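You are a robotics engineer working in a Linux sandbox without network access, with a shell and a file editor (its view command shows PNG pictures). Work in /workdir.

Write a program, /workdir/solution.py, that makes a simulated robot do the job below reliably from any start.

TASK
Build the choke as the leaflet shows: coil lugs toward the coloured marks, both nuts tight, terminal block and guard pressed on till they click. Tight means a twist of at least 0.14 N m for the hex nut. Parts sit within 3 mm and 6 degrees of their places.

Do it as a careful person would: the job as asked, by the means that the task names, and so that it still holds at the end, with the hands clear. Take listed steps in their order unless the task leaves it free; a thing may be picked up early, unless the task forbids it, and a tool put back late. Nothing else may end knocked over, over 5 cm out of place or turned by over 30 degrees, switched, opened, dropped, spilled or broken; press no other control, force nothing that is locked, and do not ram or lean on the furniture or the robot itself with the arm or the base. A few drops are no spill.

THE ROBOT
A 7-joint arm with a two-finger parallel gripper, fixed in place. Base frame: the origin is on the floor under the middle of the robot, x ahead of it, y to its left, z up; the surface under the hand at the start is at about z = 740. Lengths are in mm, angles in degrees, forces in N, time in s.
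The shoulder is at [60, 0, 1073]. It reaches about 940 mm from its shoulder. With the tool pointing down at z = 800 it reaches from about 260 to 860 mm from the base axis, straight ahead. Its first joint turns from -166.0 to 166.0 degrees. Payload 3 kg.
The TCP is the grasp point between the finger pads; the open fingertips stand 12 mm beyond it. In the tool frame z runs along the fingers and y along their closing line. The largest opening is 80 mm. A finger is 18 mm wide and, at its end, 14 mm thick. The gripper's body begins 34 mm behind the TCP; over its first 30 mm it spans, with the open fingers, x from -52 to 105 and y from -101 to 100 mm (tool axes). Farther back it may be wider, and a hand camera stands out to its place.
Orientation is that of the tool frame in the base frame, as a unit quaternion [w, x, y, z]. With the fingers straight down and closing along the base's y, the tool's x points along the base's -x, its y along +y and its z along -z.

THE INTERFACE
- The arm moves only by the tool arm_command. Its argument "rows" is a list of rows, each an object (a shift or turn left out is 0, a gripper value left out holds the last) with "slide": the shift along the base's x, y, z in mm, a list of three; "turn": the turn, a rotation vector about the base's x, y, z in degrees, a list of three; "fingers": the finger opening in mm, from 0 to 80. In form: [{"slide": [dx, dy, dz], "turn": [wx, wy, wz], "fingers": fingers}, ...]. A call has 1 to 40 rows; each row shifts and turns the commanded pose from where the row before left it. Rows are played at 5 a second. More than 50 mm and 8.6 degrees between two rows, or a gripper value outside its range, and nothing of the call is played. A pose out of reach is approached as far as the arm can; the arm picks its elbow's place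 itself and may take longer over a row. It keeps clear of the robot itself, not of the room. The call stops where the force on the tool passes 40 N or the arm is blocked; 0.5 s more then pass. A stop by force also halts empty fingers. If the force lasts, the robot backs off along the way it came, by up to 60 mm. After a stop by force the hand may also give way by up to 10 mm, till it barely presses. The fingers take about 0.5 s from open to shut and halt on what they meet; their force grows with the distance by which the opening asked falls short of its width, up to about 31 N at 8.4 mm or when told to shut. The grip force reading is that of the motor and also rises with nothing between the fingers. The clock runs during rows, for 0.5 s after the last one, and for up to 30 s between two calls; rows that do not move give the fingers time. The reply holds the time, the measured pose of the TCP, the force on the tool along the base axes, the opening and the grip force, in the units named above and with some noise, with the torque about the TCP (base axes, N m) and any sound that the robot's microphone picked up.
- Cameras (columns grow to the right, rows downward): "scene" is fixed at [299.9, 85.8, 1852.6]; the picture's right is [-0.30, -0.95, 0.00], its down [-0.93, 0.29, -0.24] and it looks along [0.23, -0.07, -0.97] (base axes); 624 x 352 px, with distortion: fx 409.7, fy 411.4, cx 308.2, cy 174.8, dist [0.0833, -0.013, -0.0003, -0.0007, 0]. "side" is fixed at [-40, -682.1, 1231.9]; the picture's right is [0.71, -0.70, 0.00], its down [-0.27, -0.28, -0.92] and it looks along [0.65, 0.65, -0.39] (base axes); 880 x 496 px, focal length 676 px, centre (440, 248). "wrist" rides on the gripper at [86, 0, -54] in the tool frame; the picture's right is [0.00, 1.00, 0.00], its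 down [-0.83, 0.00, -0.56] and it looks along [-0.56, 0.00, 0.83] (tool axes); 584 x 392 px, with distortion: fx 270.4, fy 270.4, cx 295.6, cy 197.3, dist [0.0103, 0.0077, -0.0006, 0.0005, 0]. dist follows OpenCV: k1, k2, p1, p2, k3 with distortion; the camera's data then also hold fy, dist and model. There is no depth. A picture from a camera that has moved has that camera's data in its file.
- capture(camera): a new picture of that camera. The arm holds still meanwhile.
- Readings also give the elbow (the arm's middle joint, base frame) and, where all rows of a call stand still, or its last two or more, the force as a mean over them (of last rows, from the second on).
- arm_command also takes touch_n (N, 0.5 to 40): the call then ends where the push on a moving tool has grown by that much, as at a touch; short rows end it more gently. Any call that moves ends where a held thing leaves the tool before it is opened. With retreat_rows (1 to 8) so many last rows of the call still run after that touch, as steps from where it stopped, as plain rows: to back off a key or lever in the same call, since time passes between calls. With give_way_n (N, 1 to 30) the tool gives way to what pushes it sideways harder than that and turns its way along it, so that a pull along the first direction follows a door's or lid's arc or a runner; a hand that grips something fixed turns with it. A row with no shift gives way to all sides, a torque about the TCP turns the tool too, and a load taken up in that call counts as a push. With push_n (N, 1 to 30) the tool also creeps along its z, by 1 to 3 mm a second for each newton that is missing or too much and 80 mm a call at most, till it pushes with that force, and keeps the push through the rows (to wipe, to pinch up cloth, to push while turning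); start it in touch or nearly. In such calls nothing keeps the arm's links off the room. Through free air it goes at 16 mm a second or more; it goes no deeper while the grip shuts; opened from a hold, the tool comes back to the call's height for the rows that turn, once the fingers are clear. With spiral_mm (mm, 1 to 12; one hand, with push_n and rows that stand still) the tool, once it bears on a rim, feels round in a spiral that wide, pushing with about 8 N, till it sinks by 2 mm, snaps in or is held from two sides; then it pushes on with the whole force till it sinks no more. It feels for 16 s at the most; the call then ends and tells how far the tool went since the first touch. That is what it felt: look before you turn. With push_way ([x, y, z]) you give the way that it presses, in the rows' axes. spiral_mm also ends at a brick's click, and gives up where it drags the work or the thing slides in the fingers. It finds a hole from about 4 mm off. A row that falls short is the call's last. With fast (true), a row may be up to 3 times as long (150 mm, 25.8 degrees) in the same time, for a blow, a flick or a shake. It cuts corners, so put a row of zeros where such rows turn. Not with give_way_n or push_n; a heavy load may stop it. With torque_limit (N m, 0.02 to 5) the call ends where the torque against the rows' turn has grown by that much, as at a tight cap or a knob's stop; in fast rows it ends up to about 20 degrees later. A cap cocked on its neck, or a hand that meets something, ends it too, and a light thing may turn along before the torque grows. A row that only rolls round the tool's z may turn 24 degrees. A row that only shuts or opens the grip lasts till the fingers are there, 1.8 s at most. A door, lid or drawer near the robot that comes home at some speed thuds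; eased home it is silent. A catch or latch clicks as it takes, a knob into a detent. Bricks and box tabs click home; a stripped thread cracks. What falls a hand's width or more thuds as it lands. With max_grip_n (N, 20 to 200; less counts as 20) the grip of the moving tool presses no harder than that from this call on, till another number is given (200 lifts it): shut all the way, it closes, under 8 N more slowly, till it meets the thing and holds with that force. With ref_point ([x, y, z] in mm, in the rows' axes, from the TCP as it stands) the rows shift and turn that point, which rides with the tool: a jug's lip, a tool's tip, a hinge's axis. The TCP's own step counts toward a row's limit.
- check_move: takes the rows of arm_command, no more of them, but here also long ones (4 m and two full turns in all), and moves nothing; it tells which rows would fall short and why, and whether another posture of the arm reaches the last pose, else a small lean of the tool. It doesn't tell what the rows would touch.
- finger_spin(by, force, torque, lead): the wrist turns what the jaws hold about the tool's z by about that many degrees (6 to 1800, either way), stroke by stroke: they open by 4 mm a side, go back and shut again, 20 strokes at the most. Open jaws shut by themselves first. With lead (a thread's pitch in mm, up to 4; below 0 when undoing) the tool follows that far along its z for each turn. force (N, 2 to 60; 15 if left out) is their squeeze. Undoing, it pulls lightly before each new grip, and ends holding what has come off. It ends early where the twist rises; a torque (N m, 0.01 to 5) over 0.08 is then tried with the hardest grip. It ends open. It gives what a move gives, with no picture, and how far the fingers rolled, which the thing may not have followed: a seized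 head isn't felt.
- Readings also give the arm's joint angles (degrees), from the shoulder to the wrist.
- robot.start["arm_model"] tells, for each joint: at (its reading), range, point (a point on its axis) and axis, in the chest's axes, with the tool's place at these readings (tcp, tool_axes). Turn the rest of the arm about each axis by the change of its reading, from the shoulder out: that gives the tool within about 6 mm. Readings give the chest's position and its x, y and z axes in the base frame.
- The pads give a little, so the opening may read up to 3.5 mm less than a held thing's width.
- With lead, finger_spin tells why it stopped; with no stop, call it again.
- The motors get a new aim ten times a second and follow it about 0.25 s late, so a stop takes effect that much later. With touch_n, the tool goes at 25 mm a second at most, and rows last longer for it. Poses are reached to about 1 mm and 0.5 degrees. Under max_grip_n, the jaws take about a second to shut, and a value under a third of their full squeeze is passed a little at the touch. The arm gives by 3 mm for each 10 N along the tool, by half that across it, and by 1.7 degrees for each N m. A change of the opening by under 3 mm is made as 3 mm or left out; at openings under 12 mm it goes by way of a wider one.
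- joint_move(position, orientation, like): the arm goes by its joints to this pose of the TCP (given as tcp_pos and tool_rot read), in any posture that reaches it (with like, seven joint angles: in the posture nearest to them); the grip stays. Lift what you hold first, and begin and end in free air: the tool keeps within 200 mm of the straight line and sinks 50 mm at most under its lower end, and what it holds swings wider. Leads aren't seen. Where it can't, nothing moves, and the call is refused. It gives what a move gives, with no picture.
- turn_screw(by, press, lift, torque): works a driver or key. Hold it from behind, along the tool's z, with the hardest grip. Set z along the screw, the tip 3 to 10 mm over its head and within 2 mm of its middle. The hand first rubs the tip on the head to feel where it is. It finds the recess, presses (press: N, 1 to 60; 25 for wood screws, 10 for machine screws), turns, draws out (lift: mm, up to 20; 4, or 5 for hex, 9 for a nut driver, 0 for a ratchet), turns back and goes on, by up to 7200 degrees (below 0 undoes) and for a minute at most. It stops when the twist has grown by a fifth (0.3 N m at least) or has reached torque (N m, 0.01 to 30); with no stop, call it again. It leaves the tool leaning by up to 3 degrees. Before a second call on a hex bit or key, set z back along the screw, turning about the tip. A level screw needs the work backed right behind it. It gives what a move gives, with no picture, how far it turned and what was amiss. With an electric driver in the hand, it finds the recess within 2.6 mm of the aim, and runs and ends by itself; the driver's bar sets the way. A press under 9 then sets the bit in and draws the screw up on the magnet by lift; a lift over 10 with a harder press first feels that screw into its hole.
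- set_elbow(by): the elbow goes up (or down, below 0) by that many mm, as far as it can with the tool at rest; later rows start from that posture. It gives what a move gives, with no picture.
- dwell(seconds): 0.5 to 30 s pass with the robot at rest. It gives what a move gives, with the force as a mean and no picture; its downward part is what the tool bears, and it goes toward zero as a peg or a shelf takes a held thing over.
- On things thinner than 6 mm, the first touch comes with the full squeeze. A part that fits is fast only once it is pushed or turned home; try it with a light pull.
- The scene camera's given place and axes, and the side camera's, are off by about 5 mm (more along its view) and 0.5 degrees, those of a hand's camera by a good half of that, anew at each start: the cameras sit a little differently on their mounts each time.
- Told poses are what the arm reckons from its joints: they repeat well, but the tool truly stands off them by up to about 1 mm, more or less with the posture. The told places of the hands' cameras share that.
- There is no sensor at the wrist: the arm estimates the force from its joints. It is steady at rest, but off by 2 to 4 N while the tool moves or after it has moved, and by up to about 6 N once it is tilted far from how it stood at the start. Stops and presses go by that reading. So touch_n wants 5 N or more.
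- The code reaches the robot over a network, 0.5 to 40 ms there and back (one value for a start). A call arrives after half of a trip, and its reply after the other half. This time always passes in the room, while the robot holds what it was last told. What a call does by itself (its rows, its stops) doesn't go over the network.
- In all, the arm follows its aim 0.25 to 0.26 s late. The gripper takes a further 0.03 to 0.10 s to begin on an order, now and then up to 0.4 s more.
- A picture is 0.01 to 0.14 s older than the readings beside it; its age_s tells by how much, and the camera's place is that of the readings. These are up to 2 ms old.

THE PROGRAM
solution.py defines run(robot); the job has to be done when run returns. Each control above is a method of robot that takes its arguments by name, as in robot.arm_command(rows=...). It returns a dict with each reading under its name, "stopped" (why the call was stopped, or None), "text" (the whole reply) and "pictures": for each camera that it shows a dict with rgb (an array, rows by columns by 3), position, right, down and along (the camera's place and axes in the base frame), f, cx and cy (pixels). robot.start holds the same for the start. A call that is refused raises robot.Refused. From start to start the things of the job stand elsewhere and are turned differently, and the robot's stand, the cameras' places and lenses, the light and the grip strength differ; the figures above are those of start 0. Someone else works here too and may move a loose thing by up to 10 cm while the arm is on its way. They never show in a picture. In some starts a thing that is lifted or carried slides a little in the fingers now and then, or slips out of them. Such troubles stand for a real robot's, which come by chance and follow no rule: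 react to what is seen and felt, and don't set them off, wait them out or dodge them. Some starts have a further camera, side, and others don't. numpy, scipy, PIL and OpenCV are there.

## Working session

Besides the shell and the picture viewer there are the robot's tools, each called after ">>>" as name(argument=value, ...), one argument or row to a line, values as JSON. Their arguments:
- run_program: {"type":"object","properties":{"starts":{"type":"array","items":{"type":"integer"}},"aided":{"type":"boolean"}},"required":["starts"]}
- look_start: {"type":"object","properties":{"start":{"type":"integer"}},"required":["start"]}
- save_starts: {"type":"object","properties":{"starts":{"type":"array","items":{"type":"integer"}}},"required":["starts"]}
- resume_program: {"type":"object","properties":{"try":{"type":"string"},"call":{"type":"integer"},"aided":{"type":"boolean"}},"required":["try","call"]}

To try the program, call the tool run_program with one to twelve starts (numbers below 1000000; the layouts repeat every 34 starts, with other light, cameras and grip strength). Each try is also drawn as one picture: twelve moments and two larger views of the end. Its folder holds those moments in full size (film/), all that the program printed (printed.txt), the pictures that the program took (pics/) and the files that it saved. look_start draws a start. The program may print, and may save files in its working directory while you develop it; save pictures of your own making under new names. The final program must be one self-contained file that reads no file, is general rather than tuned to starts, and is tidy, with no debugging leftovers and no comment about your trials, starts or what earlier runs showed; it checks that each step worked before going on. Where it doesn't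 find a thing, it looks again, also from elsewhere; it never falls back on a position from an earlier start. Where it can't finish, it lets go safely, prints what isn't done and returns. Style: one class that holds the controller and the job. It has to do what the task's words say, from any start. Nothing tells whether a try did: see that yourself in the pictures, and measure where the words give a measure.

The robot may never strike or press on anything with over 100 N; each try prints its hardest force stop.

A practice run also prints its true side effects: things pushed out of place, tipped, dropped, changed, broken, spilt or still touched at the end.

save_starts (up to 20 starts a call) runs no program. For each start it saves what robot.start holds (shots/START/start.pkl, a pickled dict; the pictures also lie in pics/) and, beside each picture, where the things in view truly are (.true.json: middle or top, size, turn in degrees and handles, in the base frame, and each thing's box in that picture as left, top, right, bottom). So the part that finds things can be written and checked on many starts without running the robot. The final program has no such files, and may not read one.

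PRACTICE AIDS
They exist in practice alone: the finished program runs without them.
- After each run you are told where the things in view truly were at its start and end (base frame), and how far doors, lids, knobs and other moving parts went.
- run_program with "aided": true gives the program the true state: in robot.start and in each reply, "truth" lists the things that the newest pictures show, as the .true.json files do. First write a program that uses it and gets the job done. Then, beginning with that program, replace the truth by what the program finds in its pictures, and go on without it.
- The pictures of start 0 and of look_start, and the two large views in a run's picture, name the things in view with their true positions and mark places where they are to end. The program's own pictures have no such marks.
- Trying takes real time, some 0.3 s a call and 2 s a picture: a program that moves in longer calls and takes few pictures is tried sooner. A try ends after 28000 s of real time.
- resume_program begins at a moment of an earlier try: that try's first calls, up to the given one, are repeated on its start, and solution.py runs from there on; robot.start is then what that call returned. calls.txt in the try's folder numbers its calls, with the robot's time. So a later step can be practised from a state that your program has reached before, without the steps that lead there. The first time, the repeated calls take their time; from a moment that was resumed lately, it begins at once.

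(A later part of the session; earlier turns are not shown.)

```bash
cd /workdir; cat src/c_vision.py src/e_arm.py
```

```text
# ---------------------------------------------------------------- fitting shapes to pictures

def make_view(picture, mount, opening):
    """A wrist picture.  mount: how the camera truly sits against its told place."""
    u, _, vt = np.linalg.svd(np.array([picture['right'], picture['down'], picture['along']], float).T)
    told = pose(u @ vt, picture['position'])
    return SimpleNamespace(
        rgb=picture['rgb'], told=told, camera=told @ mount, tool=told @ inv(CAMERA), opening=round(opening),
        size=np.array(picture['rgb'].shape[1::-1]), centre=np.array([picture['cx'], picture['cy']]),
        focal=np.array([picture['f'], picture.get('fy', picture['f'])]),
        dist=np.array(picture.get('dist', np.zeros(5)), float), blockers=[])


def lens(view, points):
    """The pixels of points given in the camera's frame."""
    x, y = np.moveaxis(np.clip(points[..., :2] / np.maximum(points[..., 2:], 1.), -3, 3), -1, 0)
    k1, k2, p1, p2, k3 = view.dist
    r2 = np.minimum(x * x + y * y, 2.2)
    gain = 1 + r2 * (k1 + r2 * (k2 + r2 * k3))
    return view.centre + view.focal * np.stack([x * gain + 2 * p1 * x * y + p2 * (r2 + 2 * x * x),
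                                                y * gain + p1 * (r2 + 2 * y * y) + 2 * p2 * x * y], -1)


def project(view, points):
    return lens(view, apply(inv(view.camera), points))


def sample(image, pixels):
    """The image's values at a grid of pixels."""
    return cv2.remap(image, np.asarray(pixels, np.float32), None, cv2.INTER_LINEAR, borderMode=cv2.BORDER_REPLICATE)


def in_sight(view, points, others=()):
    """Which points of the room are in the picture, with neither the hand nor another thing before them."""
    local = apply(inv(view.camera), points)
    pixels = lens(view, local)
    seen = (local[:, 2] > 25) & (pixels > 4).all(1) & (pixels < view.size - 5).all(1)
    eye = view.camera[:3, 3]
    blockers = [(fingers(view.opening), view.tool, 1.)] + [(o.shape, o.pose, .8) for o in (*view.blockers, *others)]
    for shape, T, grow in blockers:
        if seen.any():
            rays = points[seen] - eye
            nearest = np.clip(rays @ (T[:3, 3] - eye) / (rays * rays).sum(1), 0, 1)
            if np.linalg.norm(eye + rays * nearest[:, None] - T[:3, 3], axis=1).min() < shape.radius + 2:
                seen[seen] = ~hidden(shape, apply(inv(T), eye), apply(inv(T), points[seen]), grow)
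    return seen


def seen_edges(view, shape, T, others=()):
    """The points and directions, in its own frame, of those edges of a shape that the view shows."""
    eye = apply(inv(T), view.camera[:3, 3])
    points, directions = outline(shape, eye)
    seen = ~hidden(shape, eye, points, -.3)
    seen[seen] = in_sight(view, apply(T, points[seen]), others)
    return points[seen], directions[seen]


def match_edges(view, C, points, directions, reach):
    """Looks across each edge for the picture's edge, at most reach pixels off.  C: the shape in the camera's frame.

    Gives the pixels found, the normals, and a weight from 0 to 1 for how plain each edge is.
    """
    pixels = lens(view, apply(C, points))
    tangent = unit(lens(view, apply(C, points + .5 * directions)) - pixels)
    normal = tangent[:, ::-1] * (1, -1)
    across = np.arange(-reach - 1.5, reach + 1.6, .5)
    grid = pixels[:, None] + across[None, :, None] * normal[:, None]
    profile = sum(sample(view.rgb, grid + k * tangent[:, None]).astype(np.float32) for k in (-1, 0, 1)) / 3
    profile = (profile[:, 2:] + 2 * profile[:, 1:-1] + profile[:, :-2]) / 4
    slope = np.linalg.norm(profile[:, 2:] - profile[:, :-2], axis=2)
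    across, inner = across[3:-3], slope[:, 1:-1]
    peak = (inner >= slope[:, :-2]) & (inner > slope[:, 2:])
    best = (peak * inner / (inner + 15) * np.exp(-(across / reach) ** 2)).argmax(1)
    rows = np.arange(len(best))
    a, b, c = slope[rows, best], slope[rows, best + 1], slope[rows, best + 2]
    offset = across[best] + .25 * np.clip((a - c) / np.minimum(a - 2 * b + c, -1e-6), -1, 1)
    return pixels + offset[:, None] * normal, normal, peak[rows, best] * b * b / (b * b + 50)


def edge_terms(view, C, points, found, normal):
    """The misses in pixels, and how they change with a twist of the shape and with one of the camera."""
    local = apply(C, points)
    miss = ((lens(view, local) - found) * normal).sum(1)
    side = normal * view.focal / local[:, 2:]
    push = np.c_[side, -(side * local[:, :2]).sum(1) / local[:, 2]]
    own = push @ C[:3, :3]
    return miss, np.c_[own, np.radians(np.cross(points, own))], -np.c_[push, np.radians(np.cross(local, push))]


LOOSE = (30, 30, 30, 30, 30, 30)


def fit(shape, T, views, reaches=(4, 2.5, 1.5), spread=LOOSE, others=(), expected=None):
    """Moves a shape from pose T till its edges lie on those in the views.

    spread: how far it may plausibly be from the expected pose, along and about its own axes.
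    Gives the pose and the share of its edges in sight that were found.
    """
    expected = T if expected is None else expected
    stiffness = np.diag(.5 / np.square(spread))
    share = 0.
    for reach in reaches:
        matches = []
        for view in views:
            points, directions = seen_edges(view, shape, T, others)
            if len(points) > 8:
                matches.append((view, points, *match_edges(view, inv(view.camera) @ T, points, directions, reach)))
        if not matches:
            return T, 0.
        plain = np.concatenate([m[4] for m in matches])
        for _ in range(3):
            terms = [edge_terms(view, inv(view.camera) @ T, points, found, normal)
                     for view, points, found, normal, _ in matches]
            miss, J = (np.concatenate([t[k] for t in terms]) for k in (0, 1))
            weighted = J.T * plain / (1 + (miss / (reach / 4)) ** 2)
            T = T @ twist(-np.linalg.solve(weighted @ J + stiffness,
                                           weighted @ miss + stiffness @ untwist(inv(expected) @ T)))
        share = (plain * np.exp(-(miss / .8) ** 2)).mean()
    return T, share


def calibrate(core, T, views, mount):
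    """Finds the core's pose together with how the camera sits on the hand, from views all round the core."""
    stiffness = np.diag(.5 / np.square([30, 30, 2, .2, .2, 30, 3, 3, 3, .4, .4, .4]))
    expected = T
    for reach in (6, 4, 3, 2, 1.5, 1.5):
        matches = []
        for view in views:
            view.camera = view.told @ mount
            points, directions = seen_edges(view, core, T)
            if len(points) > 8:
                matches.append((view, points, *match_edges(view, inv(view.camera) @ T, points, directions, reach)))
        plain = np.concatenate([m[4] for m in matches])
        for _ in range(3):
            terms = [edge_terms(view, inv(view.told @ mount) @ T, points, found, normal)
                     for view, points, found, normal, _ in matches]
            miss, J = np.concatenate([t[0] for t in terms]), np.concatenate([np.c_[t[1], t[2]] for t in terms])
            weighted = J.T * plain / (1 + (miss / (reach / 4)) ** 2) / 10
            off = np.r_[untwist(inv(expected) @ T), untwist(mount)]
            change = -np.linalg.solve(weighted @ J + stiffness, weighted @ miss + stiffness @ off)
            T, mount = T @ twist(change[:6]), mount @ twist(change[6:])
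    return T, mount, (plain * np.exp(-(miss / .8) ** 2)).mean()


# ---------------------------------------------------------------- the arm

def make_arm(start):
    model, chest = start['arm_model'], np.array(start['chest position'], float)
    u, _, vt = np.linalg.svd(np.array(model['tool_axes'], float).T)
    return SimpleNamespace(at=np.array(model['at'], float), range=np.array(model['range'], float),
                           points=np.array(model['point'], float) + chest, axes=unit(np.array(model['axis'], float)),
                           tool=pose(u @ vt, np.array(model['tcp']) + chest))


def forward(arm, joints):
    """For each row of joint angles: the tool's turn and place, and a point and the axis of each joint."""
    R, p = np.tile(np.eye(3), (len(joints), 1, 1)), np.zeros((len(joints), 3))
    points, axes = [], []
    for point, axis, change in zip(arm.points, arm.axes, np.radians(joints - arm.at).T):
        points.append(R @ point + p)
        axes.append(R @ axis)
        K = np.cross(np.eye(3), axis)
        R = R @ (np.eye(3) + np.sin(change)[:, None, None] * K + (1 - np.cos(change))[:, None, None] * (K @ K))
        p = points[-1] - R @ point
    return R @ arm.tool[:3, :3], R @ arm.tool[:3, 3] + p, np.stack(points, 1), np.stack(axes, 1)


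def polar(arm, T):
    """A tool pose as azimuth, radius and height about the shoulder, the wrist's roll, and the lean (two numbers)."""
    out = T[:3, 3] - arm.points[0]
    local = (turn('z', -heading(out)) @ T)[:3, :3]
    lean = swing(-UP, local[:, 2])
    roll = wrap(heading(-(rotation(-lean) @ local)[:, 0]), -arm.range[6].mean())
    return np.array([heading(out), np.hypot(*out[:2]), T[2, 3], roll, *lean[:2]])


def from_polar(arm, values):
    azimuth, radius, z, roll, *lean = values
    return (shift(*arm.points[0, :2]) @ turn('z', azimuth) @ pose(rotation([*lean, 0]), (radius, 0, z))
            @ turn('z', roll) @ DOWN)


def postures(arm, poses):
    """The joint angles for each tool pose, elbow up, and the degrees left to the nearest joint's limit.

    A pose out of reach has less than none left.
    """
    poses = np.array(poses)
    joints = np.array([[p[0], 20, 0, 110, 0, 50, -p[3]] for p in (polar(arm, T) for T in poses)], float)
    low, high = arm.range.T + ([0, 0, 0, 22, 0, 0, 0], [0] * 7)
    freedom = np.array([1, 1, .1, 1, 1, 1, 1])
    for _ in range(30):
        R, p, points, axes = forward(arm, joints)
        error = np.c_[(poses[:, :3, 3] - p) / 300,
                      Rotation.from_matrix(poses[:, :3, :3] @ R.transpose(0, 2, 1)).as_rotvec()]
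        J = np.concatenate([np.cross(axes, p[:, None] - points) / 300, axes], 2)
        solved = np.linalg.solve((J * freedom[:, None]).transpose(0, 2, 1) @ J + 1e-3 * np.eye(6), error[..., None])
        change = np.degrees((J @ solved)[..., 0] * freedom)
        change *= np.minimum(1, 25 / (np.abs(change).max(1, keepdims=True) + 1e-9))
        joints = np.clip(joints + change, low - 3, high + 3)
    spare = np.minimum(joints - low, high - joints).min(1)
    return joints, np.where(np.linalg.norm(error, axis=1) < .004, spare, -10.)


def forearms(arm, joints):
    """For each posture, the middles of balls that cover the wrist and the forearm."""
    _, _, points, axes = forward(arm, joints)
    wrist, elbow, side = points[:, 5], points[:, 3], axes[:, 5]
    return np.stack([wrist + k * (elbow - wrist) + s * side for k, s in
                     ((0, -65), (0, 0), (0, 65), (.25, -45), (.25, 45), (.5, 0), (.75, 0), (1, 0))], 1)


FOREARM_RADIUS = 62.
```

```bash
cd /workdir; cat src/f_control.py
```

```text
# ---------------------------------------------------------------- the controller and the job

TOUCH = 8.
PAD = np.array([(x, 0, z) for x in np.linspace(-8, 8, 9) for z in np.linspace(-5, 11.5, 12)])
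PAD_CELL = 2.8


class Setback(Exception):
    """A step went wrong in a way that another attempt may mend."""


class ChokeBuilder:
    def __init__(self, robot):
        self.robot = robot
        self.arm = make_arm(robot.start)
        self.read(robot.start)
        self.aim = self.tool
        self.mount = np.eye(4)
        self.bench = 740.
        self.ground = []
        self.things = []
        self.core = None
        self.held = None
        self.grasp = None
        self.built = {}

    def note(self, *words):
        pass

    # ------------------------------------------------------------ moving

    def read(self, reply):
        w, x, y, z = reply['tool_rot']
        self.tool = pose(Rotation.from_quat([x, y, z, w]).as_matrix(), reply['tcp_pos'])
        self.opening = reply['gripper_width']
        self.force = np.array(reply['ft_force'])
        self.reply = reply

    def follow(self, path, opening=None, **options):
        """Plays a list of tool poses, one a row.  Tells whether the call ran to its end."""
        for first in range(0, len(path), 40):
            part = path[first:first + 40]
            steps = [step_between(a, b) for a, b in zip([self.aim] + part, part)]
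            rows = [{'slide': s[:3].tolist(), 'turn': s[3:].tolist()} for s in steps]
            if opening is not None:
                rows[0]['fingers'] = float(np.clip(opening, 0, 80))
            self.read(self.robot.arm_command(rows=rows, **options))
            if self.reply['stopped'] or gap(self.tool, part[-1]) > 6:
                self.note('stop', self.reply['stopped'], self.force, self.tool[:3, 3])
                self.aim = self.stopping_place([self.aim] + part)
                return False
            self.aim = part[-1]
        return True

    def stopping_place(self, path):
        """The commanded pose after a stop: the point of the path that is next to the tool."""
        fine = [path[0]] + [T for a, b in zip(path, path[1:]) for T in self.line(a, b, .2, .2)]
        nearest = min(fine, key=lambda T: gap(T, self.tool) + 30 * np.abs(T - self.tool)[:3, :3].max())
        return nearest if gap(nearest, self.tool) < 3 else self.tool

    @staticmethod
    def line(A, B, stride=25., degrees=6.):
        step = step_between(A, B)
        count = int(max(np.linalg.norm(step[:3]) / stride, np.linalg.norm(step[3:]) / degrees)) + 1
        return [stepped(A, step * k / count) for k in range(1, count + 1)]

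    def move(self, goal, stride=20., **options):
        return self.follow(self.line(self.aim, goal, stride), **options)

    def rise(self, height, stride=20., **options):
        return self.move(shift(z=height) @ self.aim, stride, **options)

    def set_fingers(self, opening):
        self.follow([self.aim], opening)

    def settle(self, goal):
        """Comes to a pose as exactly as the joints' friction lets it, by nearing it the same way each time."""
        sideways = unit(np.cross(UP, goal[:3, 3] - self.arm.points[0]))
        run_up = np.r_[2 * sideways + 4 * UP, 0, 0, -.6]
        correction = np.zeros(6)
        for _ in range(4):
            end = stepped(goal, correction)
            start = stepped(end, run_up)
            if not self.follow(self.line(self.aim, start, 15) + [start] + self.line(start, end, 2.5)):
                raise Setback('the hand met something on its way')
            error = step_between(self.tool, goal)
            self.note('settle', error)
            if np.linalg.norm(error[:2]) < .2 and np.abs(error[3:]).max() < .13:
                break
            correction += error

    def arc(self, a, b):
        """Poses from one set of polar values to another, starting and ending gently."""
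        rough = [from_polar(self.arm, a + (b - a) * k / 8) for k in range(9)]
        steps = np.array([step_between(A, B) for A, B in zip(rough, rough[1:])])
        stride, degrees = (36, 7) if self.held else (46, 8)
        length = 8 * max(np.linalg.norm(steps[:, :3], axis=1).max() / stride,
                         np.linalg.norm(steps[:, 3:], axis=1).max() / degrees)
        if length < .01:
            return []
        count = int(length) + 3
        speeds = np.minimum(1, np.minimum(np.arange(1, count + 1), np.arange(count, 0, -1)) / 3)
        if speeds.sum() < length:
            speeds = np.insert(speeds, count // 2, 1.)
        return [from_polar(self.arm, a + (b - a) * k) for k in np.cumsum(speeds) / speeds.sum()]

    def travel(self, goal, opening=None):
        """Goes up, across and down to a pose, by the lowest way that is clear."""
        a, b = polar(self.arm, self.aim), polar(self.arm, goal)
        lowest = max(a[2], b[2])
        if gap(self.aim, goal) > 40:
            lowest = max(lowest, self.bench + (120 if self.held else 85))
        widest = max(self.opening, opening or 0)
        for radius, lift in [(radius, lift) for radius in (1000, 620, 480) for lift in (0, 30, 60, 100, 150, 220)]:
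            stops = [np.r_[v[0], min(v[1], r), lowest + lift, v[3:]]
                     for v, r in ((a, 1000), (a, radius), (b, radius), (b, 1000))]
            across = [T for u, v in zip(stops, stops[1:]) for T in self.arc(u, v)]
            path = self.arc(a, stops[0]) + across + self.arc(stops[-1], b)
            if not path:
                return
            if all(self.room(T, widest, carrying=True) > 10 for T in across) and self.reaches(path).min() > -2:
                if not self.follow(path, opening):
                    self.check_hold()
                    raise Setback('the arm was stopped on its way')
                return
        raise Setback('there is no clear way for the arm')

    # ------------------------------------------------------------ what the hand can do where

    def room(self, T, opening, but=None, carrying=False, things=None):
        """The room that the hand has at pose T, beyond what it should leave around everything."""
        jaws = fingers(round(opening))
        least = 30.
        for other in self.ground + self.things if things is None else things:
            if other is self.held:
                continue
            least = min(least, clearance(PALM, T, other.shape, other.pose) - max(other.margin, 2.5))
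            if other is not but:
                least = min(least, clearance(jaws, T, other.shape, other.pose) - other.margin)
            if carrying and self.held:
                least = min(least, clearance(self.held.shape, T @ inv(self.grasp), other.shape, other.pose))
            if least < -12:
                break
        return least

    def reaches(self, poses):
        """For each pose, the degrees that the joints have to spare; below 0 if the arm can't be there."""
        joints, spare = postures(self.arm, poses)
        balls = forearms(self.arm, joints)
        for other in self.ground + self.things:
            if other is not self.held:
                local = apply(inv(other.pose), balls.reshape(-1, 3))
                hit = outside(other.shape, local) < .6 * FOREARM_RADIUS
                near = ((local > other.shape.low - FOREARM_RADIUS) & (local < other.shape.high + FOREARM_RADIUS)).all(1)
                if other.kind in ('bench', 'board', 'leaflet'):
                    hit = outside(other.shape, local) < FOREARM_RADIUS
                elif near.any():
                    apart = np.linalg.norm(local[near, None] - other.shape.frame, axis=2).min(1)
                    hit[near] |= apart < FOREARM_RADIUS
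                spare[hit.reshape(len(spare), -1).any(1)] = -10.
        return spare

    def grasps(self, part, leans):
        """The ways to take a part as it lies.  Each holds the tool's pose in the part's frame, and a cost."""
        spec, R = KINDS[part.kind], part.pose[:3, :3]
        found = []
        for index, (line, width, at) in enumerate(spec.grips):
            if abs(R @ line @ UP) > .6:
                continue
            square = unit(np.cross(line, X if abs(line[2]) > .5 else Z))
            down = min((sign * d for sign in (-1, 1) for d in (square, np.cross(line, square))),
                       key=lambda d: R @ d @ UP)
            for y in (line, -line):
                for lean in leans:
                    z = rotation(y * lean) @ down
                    G = pose(np.array([np.cross(y, z), y, z]).T, at - PAD_MIDDLE * z)
                    found.append(SimpleNamespace(G=G, grip=index, width=width, lean=lean, cost=abs(lean) / 10))
        spare = self.reaches([part.pose @ g.G for g in found]) if found else []
        for g, degrees in zip(found, spare):
            g.cost += max(0, 14 - degrees) / 4
        return sorted((g for g, degrees in zip(found, spare) if degrees > 3), key=lambda g: g.cost)

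    def fit_fingers(self, part, g, later=None):
        """Draws a grasp back till the fingers clear the ground, now and at a later pose of the part.

        Picks the opening, adds to the cost, and tells whether the grasp can be used.
        """
        near = [o for o in self.ground + self.things if gap(o.pose, part.pose) < o.shape.radius + 320]
        poses = [part.pose] if later is None else [part.pose, later]
        for slack in (14, 9, 5):
            g.opening = min(g.width + slack, 80)
            G = g.G
            for P in poses:
                up = P[:3, :3].T @ UP
                back = unit(up - G[:3, 1] * (up @ G[:3, 1]))
                for _ in range(3):
                    short = -min(clearance(fingers(round(g.opening)), P @ G, o.shape, o.pose) - o.margin
                                 for o in self.ground)
                    if short > .05:
                        G = shift(*back * short) @ G
            pad = np.abs(apply(G, PAD))
            covered = PAD_CELL * ((pad <= KINDS[part.kind].half).all(1)).sum()
            room = min(self.room(shift(z=h) @ part.pose @ G, g.opening + h / 4, but=part, things=near) + (h == 0) * .2
                       for h in (0, 12))
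            if covered > 35 and room > 0:
                others = self.room(part.pose @ G, g.opening, but=part, things=[o for o in near if o.margin > 1])
                g.G = G
                g.cost += (14 - slack) / 6 + max(0, 105 - covered) / 25 + max(0, 4 - others) / 4
                return True
        return False

    def ways_on(self, step, G, opening):
        """The way to bring a part that is held as G onto the core: (cost, which like pose, height to let go at)."""
        seat = self.core.pose @ step.seat
        half = KINDS[step.kind].half
        most = max(0, step.rim - step.seat[2, 3] + half[2] - 4) if step.kind in ('collar', 'coil') else 0
        ways = []
        for S in KINDS[step.kind].alike:
            T = seat @ S @ G
            if T[2, 2] > -.8:
                continue
            built = [self.core] + list(self.built.values())
            lift = None
            for h in np.linspace(most, 0, int(most / 3) + 1):
                if self.room(shift(z=h) @ T, opening, things=built) < 0:
                    break
                lift = h
            if lift is not None and self.room(shift(z=lift) @ T, opening) >= 0:
                spare = self.reaches([shift(z=lift) @ T, shift(z=150 - step.seat[2, 3] + half[2]) @ T]).min()
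                if spare > 3:
                    ways.append((lift / 15 + max(0, (70 if step.kind == 'nut' else 14) - spare) / 12, S, lift))
        return min(ways, key=lambda way: way[0], default=None)

    def plan_direct(self, part, step):
        """The best grasp with which the part can go straight onto the core, or None."""
        if not self.upright(part):
            return None
        best = None
        leans = (0,) if step.kind in ('nut', 'bar', 'block', 'guard') else (0, -10, 10, -20, 20)
        for g in self.grasps(part, leans):
            if best and g.cost >= best.cost:
                break
            if g.width == KINDS[part.kind].grips[0][1] and self.fit_fingers(part, g):
                way = self.ways_on(step, g.G, g.width + 7)
                if way:
                    g.cost += way[0]
                    best = g if best is None or g.cost < best.cost else best
        return best

    @staticmethod
    def upright(part):
        return any((part.pose @ S)[2, 2] > .8 for S in KINDS[part.kind].alike)

    # ------------------------------------------------------------ looking

    def snap(self):
        view = make_view(self.robot.capture(camera='wrist')['pictures']['wrist'], self.mount, self.opening)
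        self.tool = view.tool
        if self.held:
            self.held.pose = self.tool @ inv(self.grasp)
            view.blockers = [thing(self.held.kind, self.held.pose)]
        return view

    def others(self, *but):
        return [o for o in self.things if o is not self.held and not any(o is b for b in but)]

    def look_at(self, point, distance, roll=0., pitch=0., but=None):
        """A picture of a point, from as near to the wanted place as the arm and the room allow."""
        out = point - self.arm.points[0]
        options = sorted(((abs(r) / 30 + abs(p) / 12 + d / 25, r, p, d) for r in range(-90, 91, 30)
                          for p in (-24, -12, 0, 12, 24) for d in (0, 35, 70, 130)), key=lambda o: o[0])
        poses = []
        for _, r, p, d in options:
            R = turn('z', heading(out) + roll + r) @ DOWN @ turn('y', pitch + p)
            poses.append(shift(*point) @ R @ pose(CAMERA[:3, :3]) @ shift(z=-distance - d) @ inv(CAMERA))
        around = point + np.array([(x, y, 6) for x in (-12, 12) for y in (-12, 12)])
        for T, spare in zip(poses, self.reaches(poses)):
            eye = (T @ CAMERA)[:3, 3]
            if spare > 6 and self.room(T, 80, carrying=True) > 12 and not any(
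                    hidden(o.shape, apply(inv(o.pose), eye), apply(inv(o.pose), around), 0).any()
                    for o in self.others(but) if np.linalg.norm(o.pose[:3, 3] - point) > 30):
                self.travel(T, None if self.held else 80)
                return self.snap()
        raise Setback('there is no place to look from')

    def calibrate(self):
        middle = apply(self.core.pose, (0, 0, 55))
        views = [self.look_at(middle, distance, roll, pitch, but=self.core)
                 for distance, roll, pitch in ((240, -70, 0), (230, -30, 25), (260, 0, -10), (230, 40, 25), (240, 80, 0))]
        self.core.pose, self.mount, share = calibrate(self.core.shape, self.core.pose, views, self.mount)
        self.note('calibrated', untwist(self.mount), untwist(self.core.pose), share)
        if share < .3:
            raise Setback('the core is not where it seemed to be')

    def look_in_hand(self, view):
        """Measures anew how the held part sits between the fingers."""
        view.blockers = []
        expected = self.tool @ inv(self.grasp)
        spread = np.abs(self.grasp[:3, :3] @ [3, 1, 3]), np.abs(self.grasp[:3, :3] @ [1, 5, 1])
        T, share = fit(self.held.shape, expected, [view], (8, 5, 3, 2, 1.5), np.concatenate(spread))
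        self.note('in hand', untwist(inv(expected) @ T), share)
        if share < .25:
            raise Setback(f'the {self.held.kind} is not seen in the fingers')
        self.held.pose, self.grasp = T, inv(T) @ self.tool
        view.blockers = [thing(self.held.kind, T)]

    # ------------------------------------------------------------ handling

    def check_hold(self):
        if self.held and self.opening < self.width - 4:
            part, self.held = self.held, None
            self.things = [o for o in self.things if o is not part]
            raise Setback(f'the {part.kind} slipped out of the fingers')

    def take(self, part, g):
        self.travel(shift(z=55) @ part.pose @ g.G, 80)
        view = self.snap()
        T, share = fit(part.shape, part.pose, [view] + part.views[-1:], others=self.others(part))
        self.note('before grasp', untwist(inv(part.pose) @ T), share)
        part.pose = T
        goal = part.pose @ g.G
        top = apply(part.pose, part.shape.corners)[:, 2].max()
        clear = top + 5 - apply(goal, fingers(round(g.opening)).corners)[:, 2].min()
        self.move(shift(z=clear + 8) @ goal, opening=g.opening)
        self.move(shift(z=clear) @ goal, 5)
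        if not self.move(goal, 5, touch_n=TOUCH):
            if self.tool[2, 3] > goal[2, 3] + 2:
                raise Setback(f'the fingers met something beside the {part.kind}')
            self.rise(1)
        self.set_fingers(0)
        self.note('grip', self.opening, step_between(goal, self.tool))
        if abs(self.opening - g.width) > 3.5:
            raise Setback(f'the fingers missed the {part.kind}')
        self.held, self.width = part, self.opening
        self.grasp = inv(part.pose) @ self.tool
        self.grasp[:3, 3] += g.G[:3, 1] * (g.G[:3, 1] @ (g.G[:3, 3] - self.grasp[:3, 3]))
        self.grasp[:3, :3] = rotation(swing(self.grasp[:3, 1], g.G[:3, 1])) @ self.grasp[:3, :3]
        self.follow([shift(z=h) @ self.aim for h in (3, 10, 22, 38, 52, 60)])
        self.check_hold()

    def let_go(self):
        self.held.pose = self.tool @ inv(self.grasp)
        self.held = None
        self.set_fingers(self.opening + 8)

    def line_up(self, step, S):
        """Looks at the held part and at what it goes onto.  Gives the tool's pose with the part in its place."""
        view = self.snap()
        self.check_hold()
        self.look_in_hand(view)
        guide = self.core if step.on == 'core' else self.built_part(step.on)
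        T, share = fit(guide.shape, guide.pose, [view], spread=(10, 10, .7, .15, .15, 3), others=self.others(guide))
        self.note('guide', untwist(inv(guide.pose) @ T), share)
        if share < .2:
            raise Setback(f'the {step.on} is not where it was')
        seat = step.seat if step.on == 'core' else shift(z=step.seat[2, 3] - self.built_step(step.on).seat[2, 3])
        return T @ seat

    def built_step(self, kind):
        return next(s for s in STEPS if s.kind == kind)

    def built_part(self, kind):
        return self.built[self.built_step(kind).name]

    def put_on(self, step):
        part = self.held
        way = self.ways_on(step, self.grasp, self.width + 7)
        if way is None:
            raise Setback(f'the {part.kind} is not held so that it can go on')
        _, S, lift = way
        to_rim = step.rim - step.seat[2, 3] + KINDS[step.kind].half[2]
        over = max(STUD_TOP - step.rim + 18, 22)
        self.travel(shift(z=to_rim + over) @ self.core.pose @ step.seat @ S @ self.grasp)
        seat = self.line_up(step, S)
        if step.on != 'core':
            S = min(KINDS[step.kind].alike, key=lambda A: np.abs(seat @ A - part.pose)[:3, :3].sum())
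        self.move(shift(z=to_rim + 6) @ seat @ S @ self.grasp, 12)
        seat = self.line_up(step, S)
        home = seat @ S @ self.grasp
        self.settle(shift(z=to_rim + 2) @ home)
        lower = self.tool[2, 3] - home[2, 3] - lift
        self.insert(step, home, lift, lower)
        part.seated, part.margin = True, .3
        self.built[step.name] = part
        part.pose = seat @ S
        self.rise(max(45, self.bench + STUD_TOP + 25 - self.aim[2, 3]))

    def insert(self, step, home, lift, lower):
        self.rise(-lower - (2 if lift == 0 else 0), 3, touch_n=TOUCH)
        short = self.tool[2, 3] - home[2, 3] - lift
        self.note('insert', step.name, 'short', short, 'lift', lift, self.force, self.reply.get('sound'))
        if step.kind == 'nut':
            for _ in range(8):
                self.read(self.robot.finger_spin(by=1800, force=20, torque=.2, lead=THREAD_PITCH))
                self.note('spin', self.tool[:3, 3], self.reply['text'].split('chest axes')[1][50:])
                if 'twist' in self.reply['text']:
                    break
            self.aim, self.held = self.tool, None
            return
        if short > 1.5 and step.on == 'core':
            self.follow([self.aim] * 3, push_n=8, spiral_mm=2.5)
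            self.note('spiral', step_between(home, self.tool), self.reply['text'].split('chest axes')[1][50:])
            self.aim = self.tool
        if step.on != 'core':
            self.rise(-15, 2, touch_n=28)
            self.note('press', step_between(home, self.tool), self.force, self.reply['text'].split('chest axes')[1][50:])
            self.aim = self.tool
        self.let_go()

    def verify(self, step):
        part = self.built[step.name]
        view = self.look_at(part.pose[:3, 3], 200, but=self.core)
        T, share = fit(part.shape, part.pose, [view], others=self.others(part))
        self.note('verify', untwist(inv(part.pose) @ T), share)

    def do(self, step):
        part = self.choose(step)
        g = self.plan_direct(part, step)
        if g is None:
            raise Setback('no grasp')
        self.note('grasp', g.grip, g.lean, g.opening, g.cost)
        self.take(part, g)
        self.put_on(step)
        self.verify(step)

    def run(self):
        self.survey()
        self.calibrate()
        for step in STEPS:
            self.note('STEP', step.name)
            for _ in range(3):
                try:
                    self.do(step)
                    break
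                except Setback as trouble:
                    self.note('SETBACK', trouble)
                    if self.held:
                        raise
                    self.rise(50)


def run(robot):
    ChokeBuilder(robot).run()
```

```bash
cd /workdir; cat dev.py show.py n.sh mk.py tr.py; cat fitdims.py f2.py geo.py | head -300
```

```text
import sys,time,pickle,traceback; sys.path.insert(0,'/workdir')
import sol
from sol import *
np.set_printoptions(suppress=True,precision=2,linewidth=200)
def fmt(w): return f'{w:.2f}' if isinstance(w,float) else str(w).replace('\n',' ')
class Aided(ChokeBuilder):
    def note(self,*w): print(f"{self.reply['clock']:.0f}",*map(fmt,w),file=self.out,flush=True)
    def snap(self):
        v=super().snap(); self.log.append((v,[(o.kind,o.pose.copy(),o is self.held) for o in self.things])); return v
    def survey(self):
        self.ground=[thing('bench',shift(500,0,740),shape=make_shape([prism(rect(0,0,3000,3000),-30,0)],spacing=3000),margin=.6)]
        import tr,os; os.chdir('/workdir'); T=tr.truth(self.n); os.chdir(self.cwd)
        cols=iter(self.colours)
        for t in T:
            k=t['name'].split()[-1]
            if k=='board': continue
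            P=shift(*t['centre'])@turn('z',t['yaw'])@{'core':shift(z=-68),'coil':shift(y=4.5),'bar':shift(z=-3.5),'block':shift(z=-5.5),'nut':turn('z',30)}.get(k,np.eye(4))
            o=thing(k,P,next(cols) if k=='coil' else None); self.things.append(o); o.views=[]
            if k=='core': self.core=o; o.margin=2.
        for c in ((595,282,-30),(575,-335,-1)):
            self.ground.append(thing('board',shift(c[0],c[1],740)@turn('z',c[2]),shape=make_shape([prism(rect(0,0,300,270),-5,8)],spacing=8),margin=.6))
    def choose(self,step):
        for t in self.robot.capture(camera='scene')['truth']:
            k=t['name'].split()[-1]
            if k=='board' or k=='core' or t['centre'][2]>772 or np.hypot(*(np.array(t['centre'][:2])-self.core.pose[:2,3]))<70: continue
            P=shift(*t['centre'])@turn('z',t['yaw'])@{'coil':shift(y=4.5),'bar':shift(z=-3.5),'block':shift(z=-5.5),'nut':turn('z',30)}.get(k,np.eye(4))
            C=[o for o in self.things if o.kind==k and not o.seated]
            o=min(C,key=lambda o:gap(o.pose,P)) if C else None
            if o and gap(o.pose,P)>8: o.pose=P
        C=[o for o in self.things if o.kind==step.kind and not o.seated and o.colour==step.colour]
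        o=min(C,key=lambda o:gap(o.pose,self.core.pose))
        o.views=[self.look_at(o.pose[:3,3],190,but=o)]
        R=[fit(o.shape,o.pose@twist(np.array([0,0,0,a,b,0.])),o.views,(8,5,3,2,1.5),others=self.others(o)) for a,b in ((0,0),(10,0),(-10,0),(0,10),(0,-10))]
        T,s=max(R,key=lambda r:r[1]); self.note('look',o.kind,T[:3,3],untwist(inv(o.pose)@T),s); o.pose=T
        return o
def run(robot):
    import os
    b=Aided(robot); b.out=open('notes.txt','w'); b.log=[]; b.n=0; b.cwd=os.getcwd(); b.colours=['yellow','green','red']
    try: b.run()
    except Exception: traceback.print_exc(file=b.out)
    b.out.close(); pickle.dump(b.log,open('log.pkl','wb'))
import sys,pickle,glob
from sol import *
def load(d=None): return pickle.load(open((d or sorted(glob.glob('runs/*'))[-1])+'/log.pkl','rb'))
def draw(v,items,s=1.5,crop=None,lines=True):
    im=cv2.resize(v.rgb[::-1,::-1,::-1],None,fx=s,fy=s,interpolation=cv2.INTER_CUBIC)
    O=[thing(k,T) for k,T,*_ in items if k in KINDS]; keep=v.blockers; v.blockers=[]
    for o in O if lines else []:
        P,_=seen_edges(v,o.shape,o.pose,[q for q in O if q is not o])
        if len(P):
            for p in ((v.size-.5-project(v,apply(o.pose,P)))*s-.5).round().astype(int): im[p[1]:p[1]+2,p[0]:p[0]+2]=(255,255,0)
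    v.blockers=keep
    return im
def sheet(ims,cols=2,name='a'):
    ims=list(ims)
    while len(ims)%cols: ims.append(ims[0]*0)
    cv2.imwrite(f'v/{name}.png',np.vstack([np.hstack(ims[i:i+cols]) for i in range(0,len(ims),cols)]))
if __name__=='__main__':
    a=sys.argv[1:]; d=a.pop(0) if a and a[0].startswith('runs') else None
    L=load(d)
    if not a: print([(i,[k for k,T,h in t if h]) for i,(v,t) in enumerate(L) if any(h for k,T,h in t)],len(L))
    else: sheet([draw(*L[int(i)][:2],s=1.5 if len(a)<5 else 1) for i in a],2 if len(a)<5 else 3)
#!/bin/bash
d=$(ls -d /workdir/runs/*|tail -${2:-1}|head -1); grep -E "${1:-.}" $d/notes.txt | cut -c1-${W:-220}
import glob
open('/workdir/sol.py','w').write(''.join(open(f).read() for f in sorted(glob.glob('/workdir/src/*.py'))))
import json,glob,numpy as np
def truth(i):
    out=[]
    for f in sorted(glob.glob(f'shots/{i}/pics/*.true.json')):
        for t in json.load(open(f))['things']:
            if not any(o['name']==t['name'] and o['centre']==t['centre'] for o in out): out.append(t)
    return out
from geo import *
import pickle
from scipy.optimize import least_squares
def core(d):
    S=[prism(rect(0,0,250,90),0,d.pz), prism(rect(0,0,2*d.px+d.lw,d.ld),d.pz,d.yz)]
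    L=loop(rect(0,0,d.bw,d.bd),d.pz); P=[]
    for k in (-1,0,1):
        r=rect(k*d.px,0,d.lw,d.ld); S.append(prism(r,d.yz,d.lz)); L+=cage(r,d.yz,d.lz)
        L+=loop(rect(k*d.mx,-d.my,d.mw,d.md),d.pz)
    for k in (-1,1):
        S+= [prism(ngon(k*d.sx,0,d.sr),d.pz,d.sz),prism(ngon(k*d.px,0,d.pr),d.lz,d.pinz),prism(rect(0,k*(d.ld/2+1.5),d.cw,3),d.pz,d.cz)]
        P+=[(k*d.sx,0,d.sr,15,120,25),(k*d.px,0,d.pr,d.lz+1,d.pinz-1,3)]
        L+=loop(ngon(k*d.sx,0,d.tr,12),d.sz)+loop(ngon(k*d.px,0,d.pr,8),d.pinz)
        L+=[((-d.cw/2,k*d.cy,d.cz),(d.cw/2,k*d.cy,d.cz)),((-d.cw/2,k*d.cy,d.pz),(d.cw/2,k*d.cy,d.pz))]
    return S,L,P
def collar(d):
    o,i=rect(0,0,d.w,d.d),rect(0,0,d.hw,d.hd)
    S=[prism(rect(k*(d.w+d.hw)/4,0,(d.w-d.hw)/2,d.d),-4,4) for k in(-1,1)]+[prism(rect(0,k*(d.d+d.hd)/4,d.w,(d.d-d.hd)/2),-4,4) for k in(-1,1)]
    return S,cage(o,-d.h/2,d.h/2)+cage(i,-d.h/2,d.h/2),[]
def coil(d):
    o=rect(0,0,d.w,d.d); b=rect(0,0,d.bw,d.bd)
    S=[prism(o,21,23),prism(o,-23,-21),prism(b,-21,21)]
    L=loop(o,23)+loop(rect(0,0,d.hw,d.hd),23)+loop(o,d.fz)
    for k in(-1,1):
        r=rect(k*d.lx,-(d.ly+22)/2,d.lw,d.ly-22); S.append(prism(r,d.lz-1,d.lz)); L+=loop(r,d.lz)
    return S,L,[]
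def yoke(d):
    o=rect(0,0,d.w,d.d)
    return [prism(o,-d.h/2,d.h/2)],cage(o,-d.h/2,d.h/2)+sum([loop(ngon(k*d.hx,0,d.hr,12),d.h/2) for k in(-1,1)],[]),[]
def bar(d):
    o=rect(0,0,d.w,d.d)
    return [prism(o,0,d.h)]+[prism(ngon(k*d.px,0,d.pr),d.h,d.pz) for k in (-1,1)],cage(o,0,d.h)+sum([loop(ngon(k*d.hx,0,d.hr,16),d.h)+loop(ngon(k*d.px,0,d.pr,8),d.pz) for k in(-1,1)],[]),[(k*d.px,0,d.pr,d.h+1,d.pz-1,3) for k in(-1,1)]
def nut(d):
    o=ngon(0,0,d.r,6,np.pi/6)
    return [prism(o,-6,6)],cage(o,-d.h/2,d.h/2)+loop(ngon(0,0,d.hr,16),d.h/2),[]
def block(d):
    o=rect(0,0,d.w,d.d); S=[prism(o,0,d.h)]; L=cage(o,0,d.h)
    for x in (-d.f2,-d.f1,d.f1,d.f2):
        r=rect(x,0,d.fw,d.fd); S.append(prism(r,d.h,d.fz)); L+=cage(r,d.h,d.fz)
    for k in (-1,0,1):
        L+=loop(rect(k*d.tx,0,d.tw,d.td),d.tz)
        for j in (-1,1): S.append(prism(ngon(k*d.tx,j*6,4.2),d.h,d.h+5))
    return S,L,[]
def guard(d):
    o=rect(0,0,d.w,d.d)
    return [prism(o,0,d.h)],cage(o,0,d.h),[]
def fit(fn,dims,poses,views,mount,free_mount=False,fixed=(),reaches=(6,4,3,2,1.5,1.5),name='a',maxd=330,flat=False,step=3.):
    keys=[k for k in dims if k not in fixed]; dims=dict(dims); poses=list(poses)
    m0=build(*fn(SimpleNamespace(**dims)),step=step)
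    for it,reach in enumerate(reaches):
        m=build(*fn(SimpleNamespace(**dims)),counts=m0.counts); obs=[]
        for j,T in enumerate(poses):
          for v in views:
            C=inv(v.told@mount)@T; eye=inv(C)[:3,3]
            if np.linalg.norm(C[:3,3])>maxd: continue
            P,D=outline(m,eye); pc=apply(C,P); uv=lens(v,pc)
            ok=~hidden(m.solids,eye,P)&(pc[:,2]>30)&(uv>8).all(1)&(uv<(576,384)).all(1)&~((uv[:,1]>275)&(np.abs(uv[:,0]-295)>90))
            if ok.sum()<10: continue
            t,n,w=match(v,pc[ok],D[ok]@C[:3,:3].T,reach); obs.append((j,v,ok,t,n,w,eye))
        x0=np.r_[np.zeros(6*len(poses)+6),[dims[k] for k in keys]]
        def unpack(x):
            return [T@twist(x[6*j:6*j+6]*(1,1,1,.01*(not flat),.01*(not flat),.01)) for j,T in enumerate(poses)],mount@twist(x[6*len(poses):6*len(poses)+6]*(1,1,1,.01,.01,.01)*free_mount),{**dims,**dict(zip(keys,x[6*len(poses)+6:]))}
        def res(x):
            Ts,M,dd=unpack(x); mm=build(*fn(SimpleNamespace(**dd)),counts=m0.counts)
            return np.concatenate([((lens(v,apply(inv(v.told@M)@Ts[j],outline(mm,eye)[0][ok]))-t)*n).sum(1)*np.sqrt(w) for j,v,ok,t,n,w,eye in obs]+[(x-x0)*np.r_[np.full(6*len(poses)+6,.05),np.full(len(keys),3 if it<2 else .3)]])
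        r=least_squares(res,x0,loss='cauchy',f_scale=reach/4,max_nfev=12)
        poses,mount,dims=unpack(r.x)
    print(name,'views',len(obs),'med',np.median(np.abs(r.fun)).round(3),{k:round(float(v),2) for k,v in dims.items()})
    for T in poses: print('   ',T[:3,3].round(2),Rotation.from_matrix(T[:3,:3]).as_euler('ZYX',degrees=True).round(2))
    m=build(*fn(SimpleNamespace(**dims)),step=1.); tiles=[]
    for j,v,ok,t,n,w,eye in sorted(obs,key=lambda o:np.linalg.norm(o[6]))[:4]:
        P,D=outline(m,eye); uv=lens(v,apply(inv(v.told@mount)@poses[j],P[~hidden(m.solids,eye,P)]))
        uv=uv[(uv>0).all(1)&(uv<(584,392)).all(1)]
        c=(uv.min(0)+uv.max(0))/2; s=440/((uv.max(0)-uv.min(0)).max()+10)
        im=cv2.warpAffine(v.rgb[...,::-1],np.array([[-s,0,220+s*c[0]],[0,-s,220+s*c[1]]]),(440,440),flags=cv2.INTER_CUBIC).clip(0,255).astype(np.uint8)
        for p in (220-s*(uv-c)).round().astype(int):
            if 0<=p[0]<439 and 0<=p[1]<439: im[p[1]:p[1]+2,p[0]:p[0]+2]=(255,255,0)
        tiles.append(im)
    while len(tiles)<4: tiles.append(tiles[0]*0)
    cv2.imwrite(f'v/f_{name}.png',np.hstack(tiles))
    return poses,mount,dims
def at(x,y,z,a,b=0): return shift(x,y,z)@turn('z',a)
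if __name__=='__main__':
    L=pickle.load(open('log0.pkl','rb'))
    V=[make_view(r['pictures']['wrist']) for t,r in L if 'wrist' in r['pictures']]
    d=dict(pz=4,px=62,lw=22,ld=24,yz=26,lz=88,bw=250,bd=90,mx=62,my=36,mw=36,md=14,sx=106,sr=4,tr=3.7,sz=137,pr=2.5,pinz=94,cw=160,cz=24,cy=15)
    P,M,d=fit(core,d,[at(562,-36,740,-95)],V[:7],np.eye(4),True,fixed=('bw','bd'),name='core',reaches=(8,6,4,3,2,1.5,1.5))
    print(untwist(M)); np.save('M0.npy',M)
from fitdims import *
np.set_printoptions(suppress=True)
L=pickle.load(open('log0.pkl','rb'))
V=[make_view(r['pictures']['wrist']) for t,r in L if 'wrist' in r['pictures']]
d=dict(pz=5,px=62,lw=22,ld=24,yz=27,lz=89,bw=250,bd=90,mx=62,my=37,mw=36,md=15,sx=105,sr=4,tr=3.3,sz=137,pr=2.5,pinz=96.5,cw=166,cz=25,cy=15)
P,M,d=fit(core,d,[at(562.6,-35.6,740,-95.4)],V[:9],np.load('M0.npy'),True,name='core',reaches=(3,2,1.5,1.5,1.5),maxd=400)
print(untwist(M)); np.save('M0.npy',M)
fit(collar,dict(w=50,d=52,h=8,hw=24,hd=26),[at(515,238,752,-23),at(710,-7,744,-35),at(531,163,752,11),at(425,4,744,-130)],V,M,name='collar',maxd=280,reaches=(4,3,2,1.5,1.5))
fit(coil,dict(w=48,d=50,bw=45,bd=47,hw=24,hd=26,fz=-21,lx=12,ly=34,lw=6,lz=20),[at(573,368,771,147)@shift(0,4.5),at(670,-123,763,159)@shift(0,4.5)],V,M,name='coil',maxd=280,reaches=(4,3,2,1.5,1.5))
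fit(yoke,dict(w=146,d=24,h=22,hx=62,hr=3),[at(813,-345,751,120)],V,M,name='yoke',maxd=400,reaches=(4,3,2,1.5,1.5),flat=True)
fit(bar,dict(w=236,d=24,h=8,hx=105,hr=5,px=28,pr=2.5,pz=15),[at(663,-335,748,-91)],V,M,name='bar',maxd=400,reaches=(5,4,3,2,1.5,1.5),flat=True)
fit(nut,dict(r=7.5,h=12,hr=4),[at(604,-331,754,-14),at(596,-392,754,98)],V,M,name='nut',maxd=250,reaches=(4,3,2,1.5,1.5),flat=True,step=1.5)
fit(block,dict(w=90,d=32,h=14,f1=13,f2=39,fw=3,fd=28,fz=25,tx=26,tw=14,td=24,tz=15.5),[at(491,-350,748,3)],V,M,name='block',maxd=250,reaches=(5,4,3,2,1.5,1.5),flat=True)
fit(guard,dict(w=90,d=33,h=15),[at(472,-260,748,-91)],V,M,name='guard',maxd=340,reaches=(4,3,2,1.5,1.5),flat=True)
cv2.imwrite('v/a.png',np.vstack([np.hstack([cv2.imread(f'v/f_{n}.png')[:,:880] for n in p]) for p in [('collar','coil'),('yoke','bar'),('nut','block'),('guard','core')]]))
from types import SimpleNamespace
import cv2
import numpy as np
from scipy.spatial.transform import Rotation

def pose(rot=None, pos=(0, 0, 0)):
    T = np.eye(4)
    if rot is not None:
        T[:3, :3] = rot
    T[:3, 3] = pos
    return T
def shift(x=0., y=0., z=0.): return pose(None, (x, y, z))
def turn(axis, degrees):
    return pose(Rotation.from_euler(axis, degrees, degrees=True).as_matrix())
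def inv(T):
    return pose(T[:3, :3].T, -T[:3, :3].T @ T[:3, 3])
def apply(T, pts): return np.asarray(pts, float) @ T[:3, :3].T + T[:3, 3]
def twist(x): return pose(Rotation.from_rotvec(x[3:]).as_matrix(), x[:3])
def untwist(T): return np.r_[T[:3,3], Rotation.from_matrix(T[:3,:3]).as_rotvec()]

def make_view(pic):
    R = np.array([pic['right'], pic['down'], pic['along']], float).T
    u, _, vt = np.linalg.svd(R)
    return SimpleNamespace(told=pose(u @ vt, pic['position']), cam=pose(u @ vt, pic['position']), rgb=pic['rgb'].astype(np.float32),
        f=np.array([pic['f'], pic.get('fy', pic['f'])]), c=np.array([pic['cx'], pic['cy']]), dist=np.array(pic.get('dist', np.zeros(5)), float))
def lens(view, p):
    z = np.maximum(p[..., 2], 1.)
    x, y = np.clip(p[..., 0] / z,-3,3), np.clip(p[..., 1] / z,-3,3)
    k1, k2, p1, p2, k3 = view.dist
    r2 = np.minimum(x * x + y * y, 2.2)
    g = 1 + r2 * (k1 + r2 * (k2 + r2 * k3))
    return np.stack([x * g + 2 * p1 * x * y + p2 * (r2 + 2 * x * x), y * g + p1 * (r2 + 2 * y * y) + 2 * p2 * x * y], -1) * view.f + view.c
def sample(img, uv):
    uv = np.asarray(uv, np.float32)
    m = uv.reshape(-1, uv.shape[-2], 2)
    return cv2.remap(img, m, None, cv2.INTER_LINEAR, borderMode=cv2.BORDER_REPLICATE).reshape(uv.shape[:-1] + img.shape[2:])

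def prism(poly, z0, z1):
    poly = np.array(poly, float)
    d = np.roll(poly, -1, 0) - poly
    n = np.c_[d[:, 1], -d[:, 0], np.zeros(len(d))] / np.linalg.norm(d, axis=1)[:, None]
    return np.r_[np.c_[n, (n[:, :2] * poly).sum(1)], [[0, 0, 1, z1], [0, 0, -1, -z0]]]
def rect(x, y, w, d): return [(x-w/2,y-d/2),(x+w/2,y-d/2),(x+w/2,y+d/2),(x-w/2,y+d/2)]
def ngon(x, y, r, n=8, a0=0): return [(x+r*np.cos(a+a0), y+r*np.sin(a+a0)) for a in np.arange(n)*2*np.pi/n]
def loop(poly, z): return [((*a, z), (*b, z)) for a, b in zip(poly, poly[1:]+poly[:1])]
def cage(poly, z0, z1): return loop(poly, z0)+loop(poly, z1)+[((*a,z0),(*a,z1)) for a in poly]
def build(solids, lines, posts=(), counts=None, step=3.):
    K = max(len(s) for s in solids)
    S = np.array([np.r_[s, np.tile(s[:1], (K-len(s), 1))] for s in solids])
    L = np.array(lines, float)
    ln = np.linalg.norm(L[:,1]-L[:,0], axis=1)
    if counts is None: counts = np.maximum(1, np.round(ln/step-.3)).astype(int)
    i = np.repeat(np.arange(len(L)), counts)
    t = np.concatenate([(np.arange(n)+.75)/(n+.5) for n in counts])
    d = (L[:,1]-L[:,0])[i]
    return SimpleNamespace(solids=S, pts=L[i,0]+d*t[:,None], dirs=d/ln[i,None], posts=list(posts), counts=counts, line=i)
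def outline(m, eye):
    P, D = [m.pts], [m.dirs]
    for x, y, r, z0, z1, n in m.posts:
        v = eye[:2]-(x, y); dd = np.linalg.norm(v); a = np.arctan2(v[1], v[0]); b = np.arccos(min(r/dd, 1))
        z = z0+(z1-z0)*(np.arange(n)+.5)/n
        for s in (-b, b):
            P.append(np.c_[np.full(n, x+r*np.cos(a+s)), np.full(n, y+r*np.sin(a+s)), z]); D.append(np.tile([0,0,1.], (n,1)))
    return np.concatenate(P), np.concatenate(D)
def hidden(S, eye, pts, grow=-.3):
    n = S[..., :3]
    room = (S[..., 3]+grow-n@eye)[..., None]
    rate = n@(pts-eye).T
    rate = np.where(np.abs(rate) < 1e-9, 1e-9, rate)
    t = room/rate
    enter = np.where(rate < 0, t, 0).max(1).clip(0); leave = np.where(rate > 0, t, 1).min(1).clip(None, 1)
    return (enter < leave).any(0)
def match(view, pc, dc, reach):
    uv = lens(view, pc); t = lens(view, pc+dc*.5)-uv
    t /= np.linalg.norm(t, axis=1)[:, None]+1e-9
    n = t[:, ::-1]*(1, -1)
    s = np.arange(-reach-1.5, reach+1.6, .5)
    base = uv[:, None]+s[None, :, None]*n[:, None]
    prof = sum(sample(view.rgb, base+k*t[:, None]) for k in (-1, 0, 1))/3
    prof = (prof[:,2:]+2*prof[:,1:-1]+prof[:,:-2])/4
    g = np.linalg.norm(prof[:, 2:]-prof[:, :-2], axis=2)
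    s = s[3:-3]; mid = g[:, 1:-1]
    peak = (mid >= g[:, :-2]) & (mid > g[:, 2:])
    score = peak*mid/(mid+15)*np.exp(-(s/reach)**2)
    k = score.argmax(1); r = np.arange(len(k))
    a, b, c = g[r, k], g[r, k+1], g[r, k+2]
    off = s[k]+.25*np.clip((a-c)/np.minimum(a-2*b+c, -1e-6),-1,1)
    w = peak[r, k]*b*b/(b*b+64)
    return uv+off[:, None]*n, n, w
```

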